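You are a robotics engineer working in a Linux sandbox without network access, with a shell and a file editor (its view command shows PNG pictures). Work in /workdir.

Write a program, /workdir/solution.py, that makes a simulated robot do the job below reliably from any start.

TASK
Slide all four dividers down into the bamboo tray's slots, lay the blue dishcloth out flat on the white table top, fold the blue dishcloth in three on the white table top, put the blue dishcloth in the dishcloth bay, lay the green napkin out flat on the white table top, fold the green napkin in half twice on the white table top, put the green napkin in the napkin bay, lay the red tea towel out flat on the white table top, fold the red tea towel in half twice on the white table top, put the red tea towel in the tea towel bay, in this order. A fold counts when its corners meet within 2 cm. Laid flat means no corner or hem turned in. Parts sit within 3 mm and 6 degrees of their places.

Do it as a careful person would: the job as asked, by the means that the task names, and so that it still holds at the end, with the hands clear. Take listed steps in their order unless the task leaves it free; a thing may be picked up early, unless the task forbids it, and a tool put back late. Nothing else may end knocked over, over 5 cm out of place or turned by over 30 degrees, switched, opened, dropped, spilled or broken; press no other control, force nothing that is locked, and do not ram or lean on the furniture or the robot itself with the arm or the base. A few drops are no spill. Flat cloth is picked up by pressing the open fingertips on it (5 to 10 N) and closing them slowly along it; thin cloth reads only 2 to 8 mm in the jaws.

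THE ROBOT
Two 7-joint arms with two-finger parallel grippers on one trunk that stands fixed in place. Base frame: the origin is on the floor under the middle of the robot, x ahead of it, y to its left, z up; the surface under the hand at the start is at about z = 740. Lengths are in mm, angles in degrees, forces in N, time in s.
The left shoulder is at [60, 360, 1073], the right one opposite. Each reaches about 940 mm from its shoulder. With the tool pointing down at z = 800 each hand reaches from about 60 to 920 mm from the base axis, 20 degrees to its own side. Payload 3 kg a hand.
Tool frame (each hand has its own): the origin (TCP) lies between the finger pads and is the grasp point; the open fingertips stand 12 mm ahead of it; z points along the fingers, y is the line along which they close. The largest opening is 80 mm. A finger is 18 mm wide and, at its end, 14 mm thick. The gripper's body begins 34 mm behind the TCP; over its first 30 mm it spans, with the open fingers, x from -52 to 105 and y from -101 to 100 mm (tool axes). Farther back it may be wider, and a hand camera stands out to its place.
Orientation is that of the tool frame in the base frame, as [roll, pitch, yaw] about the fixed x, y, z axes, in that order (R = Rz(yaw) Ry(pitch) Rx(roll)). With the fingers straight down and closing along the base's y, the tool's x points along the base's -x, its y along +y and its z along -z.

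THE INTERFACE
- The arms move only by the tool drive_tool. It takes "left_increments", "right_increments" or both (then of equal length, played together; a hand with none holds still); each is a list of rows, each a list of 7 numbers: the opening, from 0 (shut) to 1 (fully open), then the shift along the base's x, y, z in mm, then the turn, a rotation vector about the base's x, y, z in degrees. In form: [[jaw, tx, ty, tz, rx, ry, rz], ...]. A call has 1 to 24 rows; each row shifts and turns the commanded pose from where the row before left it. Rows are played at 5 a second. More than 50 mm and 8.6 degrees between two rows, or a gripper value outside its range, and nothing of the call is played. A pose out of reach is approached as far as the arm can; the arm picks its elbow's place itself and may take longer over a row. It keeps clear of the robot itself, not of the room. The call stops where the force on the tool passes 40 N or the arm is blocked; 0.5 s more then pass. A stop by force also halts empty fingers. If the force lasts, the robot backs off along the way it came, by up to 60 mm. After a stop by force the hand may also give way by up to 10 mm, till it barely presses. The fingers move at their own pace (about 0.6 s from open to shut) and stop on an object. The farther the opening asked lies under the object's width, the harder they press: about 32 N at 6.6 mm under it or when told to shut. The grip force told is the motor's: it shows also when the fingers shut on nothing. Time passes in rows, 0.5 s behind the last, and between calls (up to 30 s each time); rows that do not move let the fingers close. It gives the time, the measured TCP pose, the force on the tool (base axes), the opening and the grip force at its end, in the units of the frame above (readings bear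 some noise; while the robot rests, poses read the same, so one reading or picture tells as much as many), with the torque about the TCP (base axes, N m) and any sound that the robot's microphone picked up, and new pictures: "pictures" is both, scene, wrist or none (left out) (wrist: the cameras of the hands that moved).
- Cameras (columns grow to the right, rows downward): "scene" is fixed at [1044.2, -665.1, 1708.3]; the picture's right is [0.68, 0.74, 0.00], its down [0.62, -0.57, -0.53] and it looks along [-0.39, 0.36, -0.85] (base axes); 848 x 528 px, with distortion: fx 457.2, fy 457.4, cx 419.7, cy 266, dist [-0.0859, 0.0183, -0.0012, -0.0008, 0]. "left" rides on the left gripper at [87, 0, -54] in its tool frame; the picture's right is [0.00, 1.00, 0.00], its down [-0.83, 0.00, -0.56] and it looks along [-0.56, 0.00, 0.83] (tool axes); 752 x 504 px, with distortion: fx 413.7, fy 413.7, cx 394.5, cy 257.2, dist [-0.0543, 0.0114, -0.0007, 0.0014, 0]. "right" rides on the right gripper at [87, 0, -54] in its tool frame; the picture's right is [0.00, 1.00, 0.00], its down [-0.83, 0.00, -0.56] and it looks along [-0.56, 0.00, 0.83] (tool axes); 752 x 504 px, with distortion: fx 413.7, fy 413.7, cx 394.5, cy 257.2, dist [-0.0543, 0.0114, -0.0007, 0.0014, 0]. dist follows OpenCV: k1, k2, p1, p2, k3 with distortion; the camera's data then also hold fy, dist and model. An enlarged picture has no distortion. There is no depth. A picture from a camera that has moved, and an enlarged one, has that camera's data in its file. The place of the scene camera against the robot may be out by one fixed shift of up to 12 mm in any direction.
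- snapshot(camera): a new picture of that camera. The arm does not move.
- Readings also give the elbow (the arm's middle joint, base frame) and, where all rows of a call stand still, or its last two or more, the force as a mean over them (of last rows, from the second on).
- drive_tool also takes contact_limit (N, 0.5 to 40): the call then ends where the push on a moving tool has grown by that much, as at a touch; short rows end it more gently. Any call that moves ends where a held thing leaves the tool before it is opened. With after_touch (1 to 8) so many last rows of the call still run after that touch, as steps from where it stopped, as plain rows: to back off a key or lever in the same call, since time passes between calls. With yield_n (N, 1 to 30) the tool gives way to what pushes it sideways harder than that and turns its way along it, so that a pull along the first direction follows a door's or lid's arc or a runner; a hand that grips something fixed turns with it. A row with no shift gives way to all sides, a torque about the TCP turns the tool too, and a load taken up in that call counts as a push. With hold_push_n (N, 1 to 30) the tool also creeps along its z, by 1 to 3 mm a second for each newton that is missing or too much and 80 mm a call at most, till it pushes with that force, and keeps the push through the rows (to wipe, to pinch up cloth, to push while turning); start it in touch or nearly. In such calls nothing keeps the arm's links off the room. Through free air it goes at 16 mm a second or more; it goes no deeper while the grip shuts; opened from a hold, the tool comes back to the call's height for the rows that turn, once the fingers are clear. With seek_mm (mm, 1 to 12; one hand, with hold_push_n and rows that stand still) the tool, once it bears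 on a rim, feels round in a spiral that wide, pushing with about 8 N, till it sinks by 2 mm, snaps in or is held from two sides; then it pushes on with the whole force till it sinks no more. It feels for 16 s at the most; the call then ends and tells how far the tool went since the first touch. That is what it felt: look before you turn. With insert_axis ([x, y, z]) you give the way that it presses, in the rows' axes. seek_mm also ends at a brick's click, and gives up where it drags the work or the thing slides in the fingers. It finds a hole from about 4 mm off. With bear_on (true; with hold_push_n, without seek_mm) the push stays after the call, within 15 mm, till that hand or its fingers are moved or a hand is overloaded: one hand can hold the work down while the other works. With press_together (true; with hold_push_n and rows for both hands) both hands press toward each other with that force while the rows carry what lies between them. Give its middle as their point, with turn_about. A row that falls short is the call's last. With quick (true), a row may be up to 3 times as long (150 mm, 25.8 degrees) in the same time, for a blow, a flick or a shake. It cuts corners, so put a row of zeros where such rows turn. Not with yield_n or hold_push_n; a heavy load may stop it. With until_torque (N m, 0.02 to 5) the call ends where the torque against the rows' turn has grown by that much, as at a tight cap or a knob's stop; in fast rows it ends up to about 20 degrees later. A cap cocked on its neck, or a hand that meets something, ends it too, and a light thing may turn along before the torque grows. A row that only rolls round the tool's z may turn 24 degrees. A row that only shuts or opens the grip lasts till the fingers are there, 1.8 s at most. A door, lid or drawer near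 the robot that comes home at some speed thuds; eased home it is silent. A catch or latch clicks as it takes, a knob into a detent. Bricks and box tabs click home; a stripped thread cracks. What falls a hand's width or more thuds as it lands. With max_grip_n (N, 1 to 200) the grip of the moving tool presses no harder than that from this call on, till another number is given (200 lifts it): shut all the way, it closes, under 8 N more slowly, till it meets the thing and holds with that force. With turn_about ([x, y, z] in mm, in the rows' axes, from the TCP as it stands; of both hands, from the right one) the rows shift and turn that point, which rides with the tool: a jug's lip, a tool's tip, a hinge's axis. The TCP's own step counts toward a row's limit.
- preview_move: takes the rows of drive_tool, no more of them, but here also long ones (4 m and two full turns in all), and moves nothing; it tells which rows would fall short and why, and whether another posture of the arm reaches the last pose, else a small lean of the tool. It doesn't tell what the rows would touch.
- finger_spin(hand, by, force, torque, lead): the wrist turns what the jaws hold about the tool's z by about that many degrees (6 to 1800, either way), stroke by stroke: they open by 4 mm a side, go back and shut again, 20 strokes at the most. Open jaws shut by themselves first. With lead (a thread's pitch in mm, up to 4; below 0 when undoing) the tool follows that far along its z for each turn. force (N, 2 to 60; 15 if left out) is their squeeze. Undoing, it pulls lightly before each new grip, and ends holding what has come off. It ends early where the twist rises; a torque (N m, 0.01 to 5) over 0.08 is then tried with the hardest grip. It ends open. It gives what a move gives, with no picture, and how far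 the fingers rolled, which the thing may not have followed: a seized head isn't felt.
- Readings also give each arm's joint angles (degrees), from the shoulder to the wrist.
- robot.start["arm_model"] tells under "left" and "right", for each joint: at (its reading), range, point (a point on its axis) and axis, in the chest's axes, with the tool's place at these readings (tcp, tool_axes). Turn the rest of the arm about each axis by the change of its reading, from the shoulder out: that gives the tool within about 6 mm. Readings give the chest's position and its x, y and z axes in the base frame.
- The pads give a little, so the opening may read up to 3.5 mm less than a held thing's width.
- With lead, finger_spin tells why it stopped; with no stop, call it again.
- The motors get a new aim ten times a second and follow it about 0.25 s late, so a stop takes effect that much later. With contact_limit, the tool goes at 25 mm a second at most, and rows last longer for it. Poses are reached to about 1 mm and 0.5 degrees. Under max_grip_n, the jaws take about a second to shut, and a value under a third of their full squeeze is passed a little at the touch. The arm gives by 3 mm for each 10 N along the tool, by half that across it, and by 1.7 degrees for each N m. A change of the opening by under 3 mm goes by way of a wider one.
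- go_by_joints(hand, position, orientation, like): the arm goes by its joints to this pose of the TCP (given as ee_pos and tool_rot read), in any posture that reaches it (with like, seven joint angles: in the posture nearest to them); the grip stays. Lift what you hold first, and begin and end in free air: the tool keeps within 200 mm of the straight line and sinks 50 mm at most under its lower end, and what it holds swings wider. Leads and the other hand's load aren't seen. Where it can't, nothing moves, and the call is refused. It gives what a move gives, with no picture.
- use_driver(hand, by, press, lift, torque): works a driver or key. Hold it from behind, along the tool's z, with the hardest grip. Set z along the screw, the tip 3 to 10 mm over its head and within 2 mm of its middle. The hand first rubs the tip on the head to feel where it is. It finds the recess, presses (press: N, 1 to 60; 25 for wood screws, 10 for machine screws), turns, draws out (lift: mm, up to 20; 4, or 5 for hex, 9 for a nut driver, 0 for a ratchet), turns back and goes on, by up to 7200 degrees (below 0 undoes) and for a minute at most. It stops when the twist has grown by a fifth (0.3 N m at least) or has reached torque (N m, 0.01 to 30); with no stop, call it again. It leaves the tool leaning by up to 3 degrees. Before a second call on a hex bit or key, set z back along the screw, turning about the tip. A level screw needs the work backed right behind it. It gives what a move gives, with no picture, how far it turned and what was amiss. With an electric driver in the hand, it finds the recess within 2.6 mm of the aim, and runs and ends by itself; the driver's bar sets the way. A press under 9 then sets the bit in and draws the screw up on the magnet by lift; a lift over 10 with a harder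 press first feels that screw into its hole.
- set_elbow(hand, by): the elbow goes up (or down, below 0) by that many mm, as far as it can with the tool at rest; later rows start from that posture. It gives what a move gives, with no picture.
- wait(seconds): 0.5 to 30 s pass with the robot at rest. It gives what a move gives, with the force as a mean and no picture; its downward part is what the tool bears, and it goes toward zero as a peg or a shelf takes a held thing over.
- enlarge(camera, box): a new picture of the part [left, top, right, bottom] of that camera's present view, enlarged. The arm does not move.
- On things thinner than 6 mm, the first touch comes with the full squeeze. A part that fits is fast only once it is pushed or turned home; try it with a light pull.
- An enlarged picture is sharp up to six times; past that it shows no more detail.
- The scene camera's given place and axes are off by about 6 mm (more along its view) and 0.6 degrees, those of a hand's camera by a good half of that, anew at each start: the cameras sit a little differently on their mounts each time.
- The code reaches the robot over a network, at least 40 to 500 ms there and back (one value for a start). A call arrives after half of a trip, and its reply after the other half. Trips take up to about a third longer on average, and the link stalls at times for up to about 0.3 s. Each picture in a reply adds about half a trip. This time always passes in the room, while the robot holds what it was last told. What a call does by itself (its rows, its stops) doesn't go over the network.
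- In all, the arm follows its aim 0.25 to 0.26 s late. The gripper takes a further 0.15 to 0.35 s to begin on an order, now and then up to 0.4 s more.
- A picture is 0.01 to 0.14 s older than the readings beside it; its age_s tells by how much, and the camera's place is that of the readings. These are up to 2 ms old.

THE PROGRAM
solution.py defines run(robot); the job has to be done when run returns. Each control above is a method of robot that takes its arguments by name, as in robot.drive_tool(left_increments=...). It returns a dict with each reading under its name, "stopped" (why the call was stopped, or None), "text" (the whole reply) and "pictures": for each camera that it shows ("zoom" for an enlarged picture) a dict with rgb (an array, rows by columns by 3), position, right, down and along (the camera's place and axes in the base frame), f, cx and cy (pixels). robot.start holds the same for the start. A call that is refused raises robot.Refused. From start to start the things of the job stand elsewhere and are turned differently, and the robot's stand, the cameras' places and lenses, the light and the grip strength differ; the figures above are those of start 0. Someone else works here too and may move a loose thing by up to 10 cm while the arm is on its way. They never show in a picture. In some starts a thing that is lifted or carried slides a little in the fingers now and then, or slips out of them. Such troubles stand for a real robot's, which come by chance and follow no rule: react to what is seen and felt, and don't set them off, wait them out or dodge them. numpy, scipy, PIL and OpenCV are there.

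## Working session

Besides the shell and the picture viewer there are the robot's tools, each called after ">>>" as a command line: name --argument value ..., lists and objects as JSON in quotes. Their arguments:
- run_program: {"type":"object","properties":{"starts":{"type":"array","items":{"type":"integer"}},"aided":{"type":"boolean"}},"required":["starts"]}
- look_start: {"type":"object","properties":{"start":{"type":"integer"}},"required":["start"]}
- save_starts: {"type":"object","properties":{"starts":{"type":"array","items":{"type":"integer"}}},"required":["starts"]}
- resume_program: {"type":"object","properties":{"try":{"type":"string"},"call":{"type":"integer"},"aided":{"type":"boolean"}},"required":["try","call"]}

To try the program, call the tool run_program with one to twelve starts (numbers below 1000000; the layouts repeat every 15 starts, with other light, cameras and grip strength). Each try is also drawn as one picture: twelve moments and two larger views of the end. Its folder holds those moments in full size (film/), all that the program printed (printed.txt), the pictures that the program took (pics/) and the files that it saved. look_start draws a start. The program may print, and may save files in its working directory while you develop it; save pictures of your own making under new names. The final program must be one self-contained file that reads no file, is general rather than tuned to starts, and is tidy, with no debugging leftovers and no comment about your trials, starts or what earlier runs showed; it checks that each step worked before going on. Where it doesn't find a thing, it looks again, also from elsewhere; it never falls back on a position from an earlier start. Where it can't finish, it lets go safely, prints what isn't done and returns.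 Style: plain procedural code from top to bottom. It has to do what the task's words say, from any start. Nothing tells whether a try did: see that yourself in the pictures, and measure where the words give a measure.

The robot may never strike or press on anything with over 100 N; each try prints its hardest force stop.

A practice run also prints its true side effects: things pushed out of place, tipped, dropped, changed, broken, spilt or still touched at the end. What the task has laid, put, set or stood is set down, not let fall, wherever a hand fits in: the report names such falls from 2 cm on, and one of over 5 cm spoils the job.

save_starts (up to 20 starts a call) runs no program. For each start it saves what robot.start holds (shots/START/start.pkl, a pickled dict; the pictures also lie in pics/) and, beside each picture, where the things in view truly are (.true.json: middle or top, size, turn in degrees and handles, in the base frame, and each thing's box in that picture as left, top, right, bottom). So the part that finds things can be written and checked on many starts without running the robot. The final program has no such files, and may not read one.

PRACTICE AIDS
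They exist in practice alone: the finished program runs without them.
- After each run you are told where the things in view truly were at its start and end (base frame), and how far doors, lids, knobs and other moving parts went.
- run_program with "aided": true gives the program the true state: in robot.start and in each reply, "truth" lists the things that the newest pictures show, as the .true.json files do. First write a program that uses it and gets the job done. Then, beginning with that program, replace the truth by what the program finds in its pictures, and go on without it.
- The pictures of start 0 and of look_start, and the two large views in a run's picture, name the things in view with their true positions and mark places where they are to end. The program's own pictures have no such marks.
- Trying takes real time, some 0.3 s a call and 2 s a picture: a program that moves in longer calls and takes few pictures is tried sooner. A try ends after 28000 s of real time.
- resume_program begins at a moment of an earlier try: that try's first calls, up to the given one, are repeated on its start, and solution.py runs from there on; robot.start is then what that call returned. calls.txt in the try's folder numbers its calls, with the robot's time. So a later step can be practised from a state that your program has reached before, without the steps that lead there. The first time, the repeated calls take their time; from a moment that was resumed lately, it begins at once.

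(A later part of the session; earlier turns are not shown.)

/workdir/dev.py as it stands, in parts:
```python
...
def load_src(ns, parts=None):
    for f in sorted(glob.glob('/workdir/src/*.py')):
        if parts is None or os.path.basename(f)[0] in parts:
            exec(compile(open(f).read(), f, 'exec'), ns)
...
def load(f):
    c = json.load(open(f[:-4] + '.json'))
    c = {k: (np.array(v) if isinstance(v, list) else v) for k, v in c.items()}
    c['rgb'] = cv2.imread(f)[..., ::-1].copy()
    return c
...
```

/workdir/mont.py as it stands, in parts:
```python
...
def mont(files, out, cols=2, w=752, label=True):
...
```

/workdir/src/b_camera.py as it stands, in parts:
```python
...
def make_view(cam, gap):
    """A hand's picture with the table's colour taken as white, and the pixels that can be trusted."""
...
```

>>> run_program --starts '[16,17,18,21,23,26,27,29,30,31]' --aided true

```text
start 16: the program ran to its end; ended at 51 s after 27 calls; force stops 0; side effects: none; picture: runs/008_start16/film.png
truly, at the start (base frame, mm): tray divider middle [525.0, -196.0, 760.0], turned 85.0 degrees; tray divider middle [595.0, -228.0, 760.0], turned -86.0 degrees; tray divider middle [659.0, -128.0, 760.0], turned -90.0 degrees; tray divider middle [874.0, -220.0, 760.0], turned 86.0 degrees; blue dishcloth middle [569.0, 85.0, 755.0]; white table top top [820.0, -200.0, 740.0], turned -90.0 degrees; dishcloth bay top [575.0, -555.0, 745.0], turned -90.0 degrees; green napkin middle [833.0, 88.0, 758.0]; napkin bay top [725.0, -555.0, 745.0], turned -90.0 degrees; red tea towel middle [669.0, 342.0, 758.0]; tea towel bay top [902.0, -555.0, 745.0], turned -90.0 degrees
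truly, at the end (base frame, mm): tray divider middle [525.0, -196.0, 760.0], turned 85.0 degrees; tray divider middle [595.0, -228.0, 760.0], turned -86.0 degrees; tray divider middle [640.0, -516.0, 789.0], turned -90.0 degrees; tray divider middle [874.0, -220.0, 760.0], turned 86.0 degrees; blue dishcloth middle [569.0, 85.0, 755.0]; white table top top [820.0, -200.0, 740.0], turned -90.0 degrees; green napkin middle [833.0, 88.0, 758.0]; napkin bay top [725.0, -555.0, 745.0], turned -90.0 degrees; red tea towel middle [669.0, 342.0, 758.0]; tea towel bay top [902.0, -555.0, 745.0], turned -90.0 degrees; bamboo drawer tray middle [752.0, -555.0, 763.0], turned -90.0 degrees

start 17: the program ran to its end; ended at 129 s after 64 calls; force stops 0; side effects: none; picture: runs/008_start17/film.png
truly, at the start (base frame, mm): tray divider middle [552.0, -233.0, 760.0], turned -100.0 degrees; tray divider middle [643.0, -226.0, 760.0], turned -91.0 degrees; tray divider middle [706.0, -232.0, 760.0], turned -77.0 degrees; tray divider middle [844.0, -189.0, 760.0], turned 68.0 degrees; blue dishcloth middle [557.0, 93.0, 754.0]; white table top top [820.0, -200.0, 740.0], turned -90.0 degrees; dishcloth bay top [575.0, -555.0, 745.0], turned -90.0 degrees; green napkin middle [814.0, 87.0, 755.0]; napkin bay top [725.0, -555.0, 745.0], turned -90.0 degrees; red tea towel middle [684.0, 306.0, 759.0]; tea towel bay top [902.0, -555.0, 745.0], turned -90.0 degrees; bamboo drawer tray middle [752.0, -555.0, 763.0], turned -90.0 degrees
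truly, at the end (base frame, mm): tray divider middle [550.0, -235.0, 761.0], turned -100.0 degrees; tray divider middle [643.0, -226.0, 760.0], turned -91.0 degrees; tray divider middle [706.0, -232.0, 760.0], turned -77.0 degrees; tray divider middle [844.0, -189.0, 760.0], turned 68.0 degrees; blue dishcloth middle [557.0, 93.0, 754.0]; white table top top [820.0, -200.0, 740.0], turned -90.0 degrees; dishcloth bay top [575.0, -555.0, 745.0], turned -90.0 degrees; green napkin middle [814.0, 87.0, 755.0]; napkin bay top [725.0, -555.0, 745.0], turned -90.0 degrees; red tea towel middle [684.0, 306.0, 759.0]; tea towel bay top [902.0, -555.0, 745.0], turned -90.0 degrees; bamboo drawer tray middle [752.0, -555.0, 763.0], turned -90.0 degrees

start 18: the program ran to its end; ended at 132 s after 64 calls; force stops 0; side effects: none; picture: runs/008_start18/film.png
truly, at the start (base frame, mm): tray divider middle [541.0, -120.0, 760.0], turned -78.0 degrees; tray divider middle [614.0, -92.0, 760.0], turned -92.0 degrees; tray divider middle [669.0, -19.0, 760.0], turned 87.0 degrees; tray divider middle [838.0, -93.0, 760.0], turned -64.0 degrees; blue dishcloth middle [570.0, 202.0, 756.0]; white table top top [820.0, -100.0, 740.0], turned -90.0 degrees; dishcloth bay top [575.0, -455.0, 745.0], turned -90.0 degrees; green napkin middle [791.0, 194.0, 757.0]; napkin bay top [725.0, -455.0, 745.0], turned -90.0 degrees; red tea towel middle [697.0, 456.0, 760.0]; tea towel bay top [902.0, -455.0, 745.0], turned -90.0 degrees; bamboo drawer tray middle [752.0, -455.0, 763.0], turned -90.0 degrees
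truly, at the end (base frame, mm): tray divider middle [537.0, -124.0, 761.0], turned -78.0 degrees; tray divider middle [614.0, -92.0, 760.0], turned -92.0 degrees; tray divider middle [669.0, -19.0, 760.0], turned 87.0 degrees; tray divider middle [838.0, -93.0, 760.0], turned -64.0 degrees; blue dishcloth middle [570.0, 202.0, 756.0]; white table top top [820.0, -100.0, 740.0], turned -90.0 degrees; dishcloth bay top [575.0, -455.0, 745.0], turned -90.0 degrees; green napkin middle [791.0, 194.0, 757.0]; napkin bay top [725.0, -455.0, 745.0], turned -90.0 degrees; red tea towel middle [697.0, 456.0, 760.0]; tea towel bay top [902.0, -455.0, 745.0], turned -90.0 degrees; bamboo drawer tray middle [752.0, -455.0, 763.0], turned -90.0 degrees

start 21: the program ran to its end; ended at 27 s after 13 calls; force stops 1, the hardest at 40 N; side effects: none; picture: runs/008_start21/film.png
truly, at the start (base frame, mm): tray divider middle [546.0, -111.0, 760.0], turned -90.0 degrees; tray divider middle [592.0, -90.0, 760.0], turned -86.0 degrees; tray divider middle [672.0, -117.0, 760.0], turned 106.0 degrees; tray divider middle [787.0, -122.0, 760.0], turned 94.0 degrees; blue dishcloth middle [570.0, 202.0, 756.0]; white table top top [820.0, -100.0, 740.0], turned -90.0 degrees; dishcloth bay top [575.0, -455.0, 745.0], turned -90.0 degrees; green napkin middle [791.0, 194.0, 757.0]; napkin bay top [725.0, -455.0, 745.0], turned -90.0 degrees; red tea towel middle [682.0, 435.0, 761.0]; tea towel bay top [902.0, -455.0, 745.0], turned -90.0 degrees; bamboo drawer tray middle [752.0, -455.0, 763.0], turned -90.0 degrees
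truly, at the end (base frame, mm): tray divider middle [546.0, -111.0, 760.0], turned -90.0 degrees; tray divider middle [592.0, -90.0, 760.0], turned -86.0 degrees; tray divider middle [673.0, -118.0, 760.0], turned 106.0 degrees; tray divider middle [787.0, -122.0, 760.0], turned 94.0 degrees; blue dishcloth middle [570.0, 202.0, 756.0]; white table top top [820.0, -100.0, 740.0], turned -90.0 degrees; dishcloth bay top [575.0, -455.0, 745.0], turned -90.0 degrees; green napkin middle [791.0, 194.0, 757.0]; napkin bay top [725.0, -455.0, 745.0], turned -90.0 degrees; red tea towel middle [682.0, 435.0, 761.0]; tea towel bay top [902.0, -455.0, 745.0], turned -90.0 degrees; bamboo drawer tray middle [752.0, -455.0, 763.0], turned -90.0 degrees

start 23: the program ran to its end; ended at 129 s after 64 calls; force stops 0; side effects: none; picture: runs/008_start23/film.png
truly, at the start (base frame, mm): tray divider middle [537.0, -195.0, 760.0], turned -102.0 degrees; tray divider middle [627.0, -202.0, 760.0], turned -96.0 degrees; tray divider middle [675.0, -210.0, 760.0], turned -90.0 degrees; tray divider middle [869.0, -225.0, 760.0], turned -109.0 degrees; blue dishcloth middle [570.0, 102.0, 756.0]; white table top top [820.0, -200.0, 740.0], turned -90.0 degrees; dishcloth bay top [575.0, -555.0, 745.0], turned -90.0 degrees; green napkin middle [791.0, 94.0, 757.0]; napkin bay top [725.0, -555.0, 745.0], turned -90.0 degrees; red tea towel middle [736.0, 334.0, 761.0]; tea towel bay top [902.0, -555.0, 745.0], turned -90.0 degrees
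truly, at the end (base frame, mm): tray divider middle [539.0, -191.0, 761.0], turned -102.0 degrees; tray divider middle [627.0, -202.0, 760.0], turned -96.0 degrees; tray divider middle [675.0, -210.0, 760.0], turned -90.0 degrees; tray divider middle [869.0, -225.0, 760.0], turned -109.0 degrees; blue dishcloth middle [570.0, 102.0, 756.0]; white table top top [820.0, -200.0, 740.0], turned -90.0 degrees; dishcloth bay top [575.0, -555.0, 745.0], turned -90.0 degrees; green napkin middle [791.0, 94.0, 757.0]; napkin bay top [725.0, -555.0, 745.0], turned -90.0 degrees; red tea towel middle [736.0, 334.0, 761.0]; tea towel bay top [902.0, -555.0, 745.0], turned -90.0 degrees; bamboo drawer tray middle [752.0, -555.0, 763.0], turned -90.0 degrees

start 26: the program ran to its end; ended at 74 s after 34 calls; force stops 0; side effects: wl divider1 is still touched; picture: runs/008_start26/film.png
truly, at the start (base frame, mm): tray divider middle [757.0, -124.0, 760.0], turned -69.0 degrees; tray divider middle [559.0, -124.0, 760.0], turned 106.0 degrees; tray divider middle [675.0, -110.0, 760.0], turned -90.0 degrees; tray divider middle [643.0, -96.0, 760.0], turned -91.0 degrees; blue dishcloth middle [570.0, 202.0, 756.0]; white table top top [820.0, -100.0, 740.0], turned -90.0 degrees; dishcloth bay top [575.0, -455.0, 745.0], turned -90.0 degrees; green napkin middle [791.0, 194.0, 757.0]; napkin bay top [725.0, -455.0, 745.0], turned -90.0 degrees; red tea towel middle [743.0, 432.0, 761.0]; tea towel bay top [902.0, -455.0, 745.0], turned -90.0 degrees; bamboo drawer tray middle [752.0, -455.0, 763.0], turned -90.0 degrees
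truly, at the end (base frame, mm): tray divider middle [757.0, -124.0, 760.0], turned -69.0 degrees; tray divider middle [562.0, -122.0, 760.0], turned 106.0 degrees; tray divider middle [675.0, -110.0, 760.0], turned -90.0 degrees; tray divider middle [643.0, -96.0, 760.0], turned -91.0 degrees; blue dishcloth middle [570.0, 202.0, 756.0]; white table top top [820.0, -100.0, 740.0], turned -90.0 degrees; dishcloth bay top [575.0, -455.0, 745.0], turned -90.0 degrees; green napkin middle [791.0, 194.0, 757.0]; napkin bay top [725.0, -455.0, 745.0], turned -90.0 degrees; red tea towel middle [743.0, 432.0, 761.0]; tea towel bay top [902.0, -455.0, 745.0], turned -90.0 degrees; bamboo drawer tray middle [752.0, -455.0, 763.0], turned -90.0 degrees

start 27: the program ran to its end; ended at 70 s after 34 calls; force stops 1, the hardest at 40 N; side effects: wl divider0 is still touched; picture: runs/008_start27/film.png
truly, at the start (base frame, mm): tray divider middle [561.0, -186.0, 760.0], turned -83.0 degrees; tray divider middle [617.0, -148.0, 760.0], turned -91.0 degrees; tray divider middle [664.0, -155.0, 760.0], turned -95.0 degrees; tray divider middle [851.0, -221.0, 760.0], turned -108.0 degrees; blue dishcloth middle [554.0, 93.0, 755.0]; white table top top [820.0, -200.0, 740.0], turned -90.0 degrees; dishcloth bay top [575.0, -555.0, 745.0], turned -90.0 degrees; green napkin middle [811.0, 87.0, 756.0]; napkin bay top [725.0, -555.0, 745.0], turned -90.0 degrees; red tea towel middle [661.0, 354.0, 760.0]; tea towel bay top [902.0, -555.0, 745.0], turned -90.0 degrees
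truly, at the end (base frame, mm): tray divider middle [568.0, -242.0, 761.0], turned -84.0 degrees; tray divider middle [617.0, -148.0, 760.0], turned -91.0 degrees; tray divider middle [664.0, -155.0, 760.0], turned -95.0 degrees; tray divider middle [851.0, -221.0, 760.0], turned -108.0 degrees; blue dishcloth middle [554.0, 93.0, 755.0]; white table top top [820.0, -200.0, 740.0], turned -90.0 degrees; dishcloth bay top [575.0, -555.0, 745.0], turned -90.0 degrees; green napkin middle [811.0, 87.0, 756.0]; napkin bay top [725.0, -555.0, 745.0], turned -90.0 degrees; red tea towel middle [661.0, 354.0, 760.0]; tea towel bay top [902.0, -555.0, 745.0], turned -90.0 degrees; bamboo drawer tray middle [752.0, -555.0, 763.0], turned -90.0 degrees

start 29: the program ran to its end; ended at 132 s after 64 calls; force stops 0; side effects: none; picture: runs/008_start29/film.png
truly, at the start (base frame, mm): tray divider middle [502.0, -123.0, 760.0], turned -88.0 degrees; tray divider middle [639.0, -80.0, 760.0], turned -67.0 degrees; tray divider middle [867.0, -73.0, 760.0], turned -89.0 degrees; tray divider middle [770.0, -101.0, 760.0], turned -83.0 degrees; blue dishcloth middle [570.0, 202.0, 756.0]; white table top top [820.0, -100.0, 740.0], turned -90.0 degrees; dishcloth bay top [575.0, -455.0, 745.0], turned -90.0 degrees; green napkin middle [816.0, 187.0, 756.0]; napkin bay top [725.0, -455.0, 745.0], turned -90.0 degrees; red tea towel middle [675.0, 426.0, 759.0]; tea towel bay top [902.0, -455.0, 745.0], turned -90.0 degrees; bamboo drawer tray middle [752.0, -455.0, 763.0], turned -90.0 degrees
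truly, at the end (base frame, mm): tray divider middle [503.0, -120.0, 761.0], turned -88.0 degrees; tray divider middle [639.0, -80.0, 760.0], turned -67.0 degrees; tray divider middle [867.0, -73.0, 760.0], turned -89.0 degrees; tray divider middle [770.0, -101.0, 760.0], turned -83.0 degrees; blue dishcloth middle [570.0, 202.0, 756.0]; white table top top [820.0, -100.0, 740.0], turned -90.0 degrees; dishcloth bay top [575.0, -455.0, 745.0], turned -90.0 degrees; green napkin middle [816.0, 187.0, 756.0]; napkin bay top [725.0, -455.0, 745.0], turned -90.0 degrees; red tea towel middle [675.0, 426.0, 759.0]; tea towel bay top [902.0, -455.0, 745.0], turned -90.0 degrees; bamboo drawer tray middle [752.0, -455.0, 763.0], turned -90.0 degrees

start 30: the program ran to its end; ended at 117 s after 64 calls; force stops 0; side effects: none; picture: runs/008_start30/film.png
truly, at the start (base frame, mm): tray divider middle [514.0, -163.0, 760.0], turned -85.0 degrees; tray divider middle [582.0, -229.0, 760.0], turned -83.0 degrees; tray divider middle [654.0, -225.0, 760.0], turned -91.0 degrees; tray divider middle [829.0, -235.0, 760.0], turned 128.0 degrees; blue dishcloth middle [560.0, 104.0, 755.0]; white table top top [820.0, -200.0, 740.0], turned -90.0 degrees; dishcloth bay top [575.0, -555.0, 745.0], turned -90.0 degrees; green napkin middle [815.0, 99.0, 756.0]; napkin bay top [725.0, -555.0, 745.0], turned -90.0 degrees; red tea towel middle [696.0, 326.0, 766.0]; tea towel bay top [902.0, -555.0, 745.0], turned -90.0 degrees; bamboo drawer tray middle [752.0, -555.0, 763.0], turned -90.0 degrees
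truly, at the end (base frame, mm): tray divider middle [514.0, -163.0, 760.0], turned -85.0 degrees; tray divider middle [582.0, -229.0, 760.0], turned -83.0 degrees; tray divider middle [657.0, -226.0, 761.0], turned -91.0 degrees; tray divider middle [829.0, -235.0, 760.0], turned 128.0 degrees; blue dishcloth middle [560.0, 104.0, 755.0]; white table top top [820.0, -200.0, 740.0], turned -90.0 degrees; dishcloth bay top [575.0, -555.0, 745.0], turned -90.0 degrees; green napkin middle [815.0, 99.0, 756.0]; napkin bay top [725.0, -555.0, 745.0], turned -90.0 degrees; red tea towel middle [696.0, 326.0, 766.0]; tea towel bay top [902.0, -555.0, 745.0], turned -90.0 degrees; bamboo drawer tray middle [752.0, -555.0, 763.0], turned -90.0 degrees

start 31: the program ran to its end; ended at 115 s after 62 calls; force stops 0; side effects: none; picture: runs/008_start31/film.png
truly, at the start (base frame, mm): tray divider middle [525.0, -196.0, 760.0], turned 85.0 degrees; tray divider middle [595.0, -228.0, 760.0], turned -86.0 degrees; tray divider middle [659.0, -128.0, 760.0], turned -90.0 degrees; tray divider middle [874.0, -220.0, 760.0], turned 86.0 degrees; blue dishcloth middle [569.0, 85.0, 755.0]; white table top top [820.0, -200.0, 740.0], turned -90.0 degrees; dishcloth bay top [575.0, -555.0, 745.0], turned -90.0 degrees; green napkin middle [833.0, 88.0, 758.0]; napkin bay top [725.0, -555.0, 745.0], turned -90.0 degrees; red tea towel middle [669.0, 342.0, 758.0]; tea towel bay top [902.0, -555.0, 745.0], turned -90.0 degrees
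truly, at the end (base frame, mm): tray divider middle [525.0, -196.0, 760.0], turned 85.0 degrees; tray divider middle [595.0, -228.0, 760.0], turned -86.0 degrees; tray divider middle [641.0, -411.0, 806.0], turned -92.0 degrees; tray divider middle [874.0, -220.0, 760.0], turned 86.0 degrees; blue dishcloth middle [569.0, 85.0, 755.0]; white table top top [820.0, -200.0, 740.0], turned -90.0 degrees; dishcloth bay top [575.0, -555.0, 745.0], turned -90.0 degrees; green napkin middle [833.0, 88.0, 758.0]; napkin bay top [725.0, -555.0, 745.0], turned -90.0 degrees; red tea towel middle [669.0, 342.0, 758.0]; tea towel bay top [902.0, -555.0, 745.0], turned -90.0 degrees; bamboo drawer tray middle [752.0, -555.0, 763.0], turned -90.0 degrees
```

```bash
cd /workdir; head -1 runs/008_start16/notes.txt; for d in runs/008_start*; do echo == $d; grep -v free $d/notes.txt | tail -n +2 | sed "s/'//g; s/tilt: //; s/yaw: //" | paste - - | cut -c1-170; done
```

```text
[0] {'name': 'tray divider', 'centre': [525.0, -196.0, 760.0], 'size': [299.0, 12.0, 41.0], 'yaw': 85.0, 'tilt': 0, 'foot_top_z': [740.0, 781.0]}
== runs/008_start16
[0] [ 659. -128.  -90.] 58.81974659104128	[5] out [-0.7  0.1  2.5] {-90.0, 0} 11.5 26.3
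[6] back [-0.3  -0.19  2.9 ] {-90.0, 0} 11.5 26.1	[12] out [ 1.1 -0.4 -0. ] {-90.0, 0} 11.8 26.0
[13] back [ 0.8 -0.4  0.2] {-90.0, 0} 11.8 26.4	[19] out [ 0.8 -0.5  3.4] {-90.0, 0} 11.7 25.9
[20] back [0.19 0.2  3.2 ] {-90.0, 0} 11.7 25.6	[26] out [ 1.69  0.81 51.5 ] {-90.0, 9} 4.4 0.0
[27] back [58.86  5.1  50.69] {-90.0, 9} 0.0 20.1	
== runs/008_start17
[0] [ 552. -233. -100.] 78.86397341417062	[5] out [ 0.2  0.2 -0.2] {-90.0, 0} 11.6 40.4
[6] back [-0.36 -0.34  0.3 ] {-100.0, 0} 11.6 40.1	[12] out [ 0.6 -0.4  0.3] {-90.0, 0} 11.6 39.9
[13] back [ 1.   -0.07  0.7 ] {-100.0, 0} 11.6 39.9	[19] out [ 1.61 -0.2   2.09] {-90.0, 0} 11.6 40.0
[20] back [ 1.51 -0.06  1.9 ] {-100.0, 1} 11.6 39.9	[26] out [-0.1  0.3  1.8] {-90.0, 0} 11.9 40.9
[27] back [-0.76  0.34  2.2 ] {-100.0, 0} 11.9 40.1	[33] out [-0.8  0.2  1.2] {-90.0, 0} 11.8 40.3
[34] back [-0.01 -0.1   1.3 ] {-100.0, 0} 11.8 40.4	[40] out [ 1.3 -0.4  1.8] {-90.0, 0} 11.6 39.6
[41] back [1.43 0.06 1.5 ] {-100.0, 0} 11.6 39.6	[47] out [-0.7 -0.3 -0. ] {-90.0, 0} 11.7 40.0
[48] back [-1.04 -0.13  0.2 ] {-100.0, 0} 11.7 40.3	[54] out [-1.1   0.62  2.59] {-90.0, 0} 11.7 40.3
[55] back [-1.07 -0.34  2.4 ] {-100.0, 0} 11.7 40.4	[61] out [ 0.8 -0.1 -0.1] {-90.0, 0} 11.7 39.9
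[62] back [ 0.64 -0.42 -0.2 ] {-100.0, 0} 11.7 39.9	
== runs/008_start18
[0] [ 541. -120.  -78.] 59.97834446472396	[5] out [-0.7   0.01  2.6 ] {-90.0, 0} 11.7 34.9
[6] back [-1.11  0.47  2.41] {-78.0, 0} 11.7 35.0	[12] out [0.8 0.2 0.3] {-90.0, 0} 11.6 35.3
[13] back [1.24 0.46 0.89] {-78.0, 0} 11.8 35.0	[19] out [-0.61  0.3   1.5 ] {-90.0, 0} 11.3 35.4
[20] back [-0.06  0.29  1.1 ] {-78.0, 0} 11.3 34.7	[26] out [0.3 0.  1.1] {-90.0, 0} 11.8 35.2
[27] back [0.41 0.5  0.8 ] {-78.0, 0} 11.8 35.0	[33] out [ 0.6 -0.   1. ] {-90.0, 0} 11.9 34.9
[34] back [-0.28  0.35  0.9 ] {-78.0, 0} 11.9 34.7	[40] out [0.2 0.1 1. ] {-90.0, 0} 11.7 34.8
[41] back [0.45 0.3  1.1 ] {-78.0, 0} 11.7 34.5	[47] out [0.8 0.2 0.4] {-90.0, 0} 12.0 35.0
[48] back [ 1.  -0.4  0.3] {-78.0, 0} 12.0 35.2	[54] out [-0.   -0.39  2.  ] {-90.0, 0} 11.5 35.0
[55] back [ 0.43 -0.11  1.3 ] {-78.0, 0} 11.5 35.0	[61] out [-0.2 -0.4  3.1] {-90.0, 0} 11.4 35.2
[62] back [0.4 0.  3.4] {-78.0, 0} 11.4 35.3	
== runs/008_start21
[0] [ 672. -117.  106.] 65.92169922969455	[5] out [0.41 0.   2.3 ] {90.0, 0} 11.8 40.8
[6] back [-0.24  0.15  2.9 ] {106.0, 0} 11.8 41.1	[12] out [-81.25 -24.9   76.53] {106.0, 0} 0.2 31.8
[13] back [ 3.97 -0.64 34.2 ] {106.0, 1} 4.1 5.6	
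== runs/008_start23
[0] [ 537. -195. -102.] 78.23866982601818	[5] out [-0.1  0.5  0.6] {-90.0, 0} 11.7 39.8
[6] back [0.26 0.26 1.2 ] {-101.0, 0} 11.7 40.1	[12] out [-1.2   0.01  0.5 ] {-90.0, 0} 11.6 40.0
[13] back [-0.53 -0.1   0.9 ] {-102.0, 0} 11.6 40.0	[19] out [ 0.8 -0.3  1.6] {-90.0, 0} 11.6 39.7
[20] back [0.36 0.23 1.7 ] {-102.0, 0} 11.6 40.0	[26] out [ 0.8 -0.4  1.8] {-90.0, 0} 11.6 40.1
[27] back [0.09 0.39 2.1 ] {-102.0, 0} 11.6 40.4	[33] out [0.29 0.3  1.8 ] {-90.0, 0} 11.7 40.1
[34] back [ 0.23 -0.35  2.1 ] {-102.0, 0} 11.7 40.4	[40] out [-1.6 -0.5  1.6] {-90.0, 0} 11.8 39.9
[41] back [-1.22 -0.47  1.8 ] {-102.0, 0} 11.8 40.2	[47] out [-0.4  -0.39  2.  ] {-90.0, 0} 11.8 40.0
[48] back [-0.78  0.17  1.1 ] {-102.0, 0} 11.8 40.4	[54] out [-0.4 -0.2  1.7] {-91.0, 0} 11.6 40.4
[55] back [0.48 0.31 1.3 ] {-102.0, 0} 11.6 40.3	[61] out [-1.29  0.11  1.6 ] {-90.0, 0} 11.6 40.2
[62] back [-1.1  -0.38  1.3 ] {-102.0, 0} 11.6 40.1	
== runs/008_start26
[0] [ 559. -124.  106.] 71.49853901289293	[5] out [-0.5  -0.19  1.9 ] {90.0, 0} 12.1 32.1
[6] back [-0.54 -0.26  2.1 ] {106.0, 0} 12.1 31.2	[12] out [-0.79  0.4   2.2 ] {90.0, 0} 12.0 32.0
[13] back [0.08 0.12 2.4 ] {106.0, 0} 12.0 32.4	[19] out [ 0.4 -0.4  0.8] {90.0, 0} 11.8 32.1
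[20] back [ 0.66 -0.12  0.4 ] {106.0, 0} 11.8 31.7	[26] out [-0.4  0.1 -0.3] {90.0, 0} 11.7 32.1
[27] back [-0.1  -0.03 -0.4 ] {106.0, 0} 11.7 31.8	[33] out [-96.43  -2.32  77.21] {106.0, 0} 0.0 25.0
[34] back [ 3.05 -2.17 33.5 ] {106.0, 1} 0.0 24.7	
== runs/008_start27
[0] [ 561. -186.  -83.] 43.32827948414114	[5] out [ 0.8 -0.1  2.1] {-90.0, 0} 11.7 21.1
[6] back [0.29 0.04 2.7 ] {-83.0, 0} 11.8 20.6	[12] out [ 0.6 -0.2  0.7] {-90.0, 0} 11.8 20.8
[13] back [0.5  0.06 0.4 ] {-83.0, 0} 11.9 20.8	[19] out [ 0.09 -0.49  2.  ] {-90.0, 0} 11.8 20.7
[20] back [ 0.21 -0.08  2.  ] {-83.0, 0} 11.9 21.7	[26] out [-0.7   0.11  1.8 ] {-90.0, 0} 11.7 20.9
[27] back [-0.7   0.02  2.  ] {-83.0, 0} 11.8 21.2	[33] out [-172.13   33.93   75.18] {-84.0, 0} 0.0 16.1
[34] back [58.12 -4.17 33.41] {-84.0, 0} 4.9 1.5	
== runs/008_start29
[0] [ 502. -123.  -88.] 130.9106034480231	[5] out [1.11 0.2  1.7 ] {-90.0, 0} 11.8 30.4
[6] back [ 1.21 -0.26  1.4 ] {-88.0, 0} 11.8 29.6	[12] out [-2.8  -0.02  0.61] {-90.0, 0} 11.7 30.5
[13] back [-2.89 -0.29  0.7 ] {-88.0, 0} 11.7 29.9	[19] out [ 0.8  -0.09 -0.8 ] {-90.0, 0} 11.8 30.3
[20] back [ 1.12 -0.56 -1.1 ] {-88.0, 0} 11.8 29.5	[26] out [-1.1  0.3  2. ] {-90.0, 0} 11.9 30.2
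[27] back [-0.58 -0.41  1.8 ] {-88.0, 0} 11.9 30.6	[33] out [ 1.71 -0.21  1.69] {-90.0, 0} 12.1 30.3
[34] back [1.9  0.06 0.9 ] {-88.0, 1} 12.1 30.7	[40] out [ 1.1  -0.19  2.5 ] {-90.0, 0} 11.6 29.5
[41] back [0.88 0.53 2.2 ] {-88.0, 0} 11.6 30.2	[47] out [ 1.7  -0.2   1.11] {-90.0, 0} 11.5 29.8
[48] back [ 1.42 -0.26  1.19] {-88.0, 1} 11.5 29.9	[54] out [-2.2   0.21  2.  ] {-90.0, 0} 12.0 30.1
[55] back [-1.82  0.54  1.8 ] {-88.0, 0} 12.0 30.1	[61] out [-2.6   0.4  -0.81] {-90.0, 0} 11.9 29.7
[62] back [-2.62  0.4  -0.39] {-88.0, 0} 11.9 30.0	
== runs/008_start30
[0] [ 654. -225.  -91.] 59.95080029179579	[5] out [-1.1 -0.6  1.4] {-90.0, 0} 12.1 26.5
[6] back [-1.69  0.44  1.7 ] {-91.0, 0} 12.1 26.9	[12] out [0.6 0.3 0.7] {-90.0, 0} 11.7 26.7
[13] back [0.3 0.3 1.2] {-91.0, 0} 11.7 26.9	[19] out [-0.4 -0.4  1.3] {-90.0, 0} 11.8 27.5
[20] back [-0.5 -0.1  1.4] {-91.0, 0} 11.8 27.0	[26] out [-1.   -0.39  2.4 ] {-90.0, 0} 11.7 27.2
[27] back [-1.   -0.29  1.6 ] {-91.0, 0} 11.7 27.3	[33] out [-1.6  0.3  2. ] {-90.0, 0} 11.8 27.4
[34] back [-1.3   0.03  2.5 ] {-91.0, 0} 11.8 26.7	[40] out [2.1 0.  1.8] {-90.0, 0} 11.6 27.5
[41] back [ 1.21 -0.23  1.99] {-91.0, 0} 11.6 26.7	[47] out [-0.8   0.01  1.8 ] {-90.0, 0} 11.7 26.4
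[48] back [-0.42 -0.68  2.6 ] {-91.0, 0} 11.7 27.4	[54] out [0.6 0.3 0.6] {-90.0, 0} 11.7 27.0
[55] back [ 1.2  -0.41  0.6 ] {-91.0, 0} 11.7 26.8	[61] out [ 1.6  -0.51  1.4 ] {-90.0, 0} 11.8 26.7
[62] back [ 1.7  -0.03  1.5 ] {-91.0, 0} 11.8 27.3	
== runs/008_start31
[0] [ 659. -128.  -90.] 58.81974659104128	[5] out [ 0.2 -0.3  1.1] {-90.0, 0} 11.8 37.4
[6] back [0.3  0.11 1.4 ] {-90.0, 0} 11.4 37.3	[12] out [-0.5  0.4  1. ] {-90.0, 0} 11.9 38.0
[13] back [-0.2  0.5  1.5] {-90.0, 0} 11.9 37.3	[19] out [-0.2 -0.   1.9] {-90.0, 0} 11.8 36.6
[20] back [ 0.2 -0.1  1.3] {-90.0, 0} 11.6 36.8	[26] out [-0.1 -0.3  0.9] {-90.0, 0} 11.6 37.6
[27] back [ 0.3 -0.1  0.9] {-90.0, 0} 12.1 36.4	[33] out [0.8 0.5 0.8] {-90.0, 0} 11.8 36.8
[34] back [ 0.7 -0.5  0.7] {-90.0, 0} 11.8 36.9	[40] out [-0.8  0.2  1.8] {-90.0, 0} 11.5 37.2
[41] back [ 0.1 -0.1  1. ] {-90.0, 0} 11.7 37.0	[47] out [-0.5 -0.3  1. ] {-90.0, 0} 11.7 36.7
[48] back [-0.41 -0.29  1.9 ] {-90.0, 0} 11.7 37.0	[54] out [ 0.31 -0.3   2.2 ] {-90.0, 0} 11.6 36.9
[55] back [-0.2  0.1  2.4] {-90.0, 0} 12.0 36.6	[61] out [-108.19   -2.2    32.07] {-92.0, 16} 0.0 28.7
[62] back [-106.84   -1.34   31.88] {-92.0, 16} 0.0 28.4	
```

```bash
cd /workdir && cat > t3.py <<'E'
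import dev, cv2, numpy as np, glob, mont
dev.load_src(globals())
ims=[]
for s,k in ((16,-5),(18,14),(23,15),(26,10),(27,20),(28,9),(17,20),(25,-2)):
    fs=sorted(glob.glob(f'runs/007_start{s}/pics/*_right.png'))
    v=make_view(dev.load(fs[k]),80); L=v['logs']
    a=L[...,0]-L[...,1]; b=L[...,1]-L[...,2]
    hue=np.degrees(np.arctan2(b,a)); sat=np.hypot(a,b)
    c=cv2.applyColorMap(np.uint8(np.clip(hue/80*255,0,255)),cv2.COLORMAP_JET); c[sat<0.25]=255
    ims+= [v['rgb'][...,::-1].copy(), c]
mont.mont(ims,'tmp/m.png',4,450)
E
python3 t3.py
```

```text
(no output)
```

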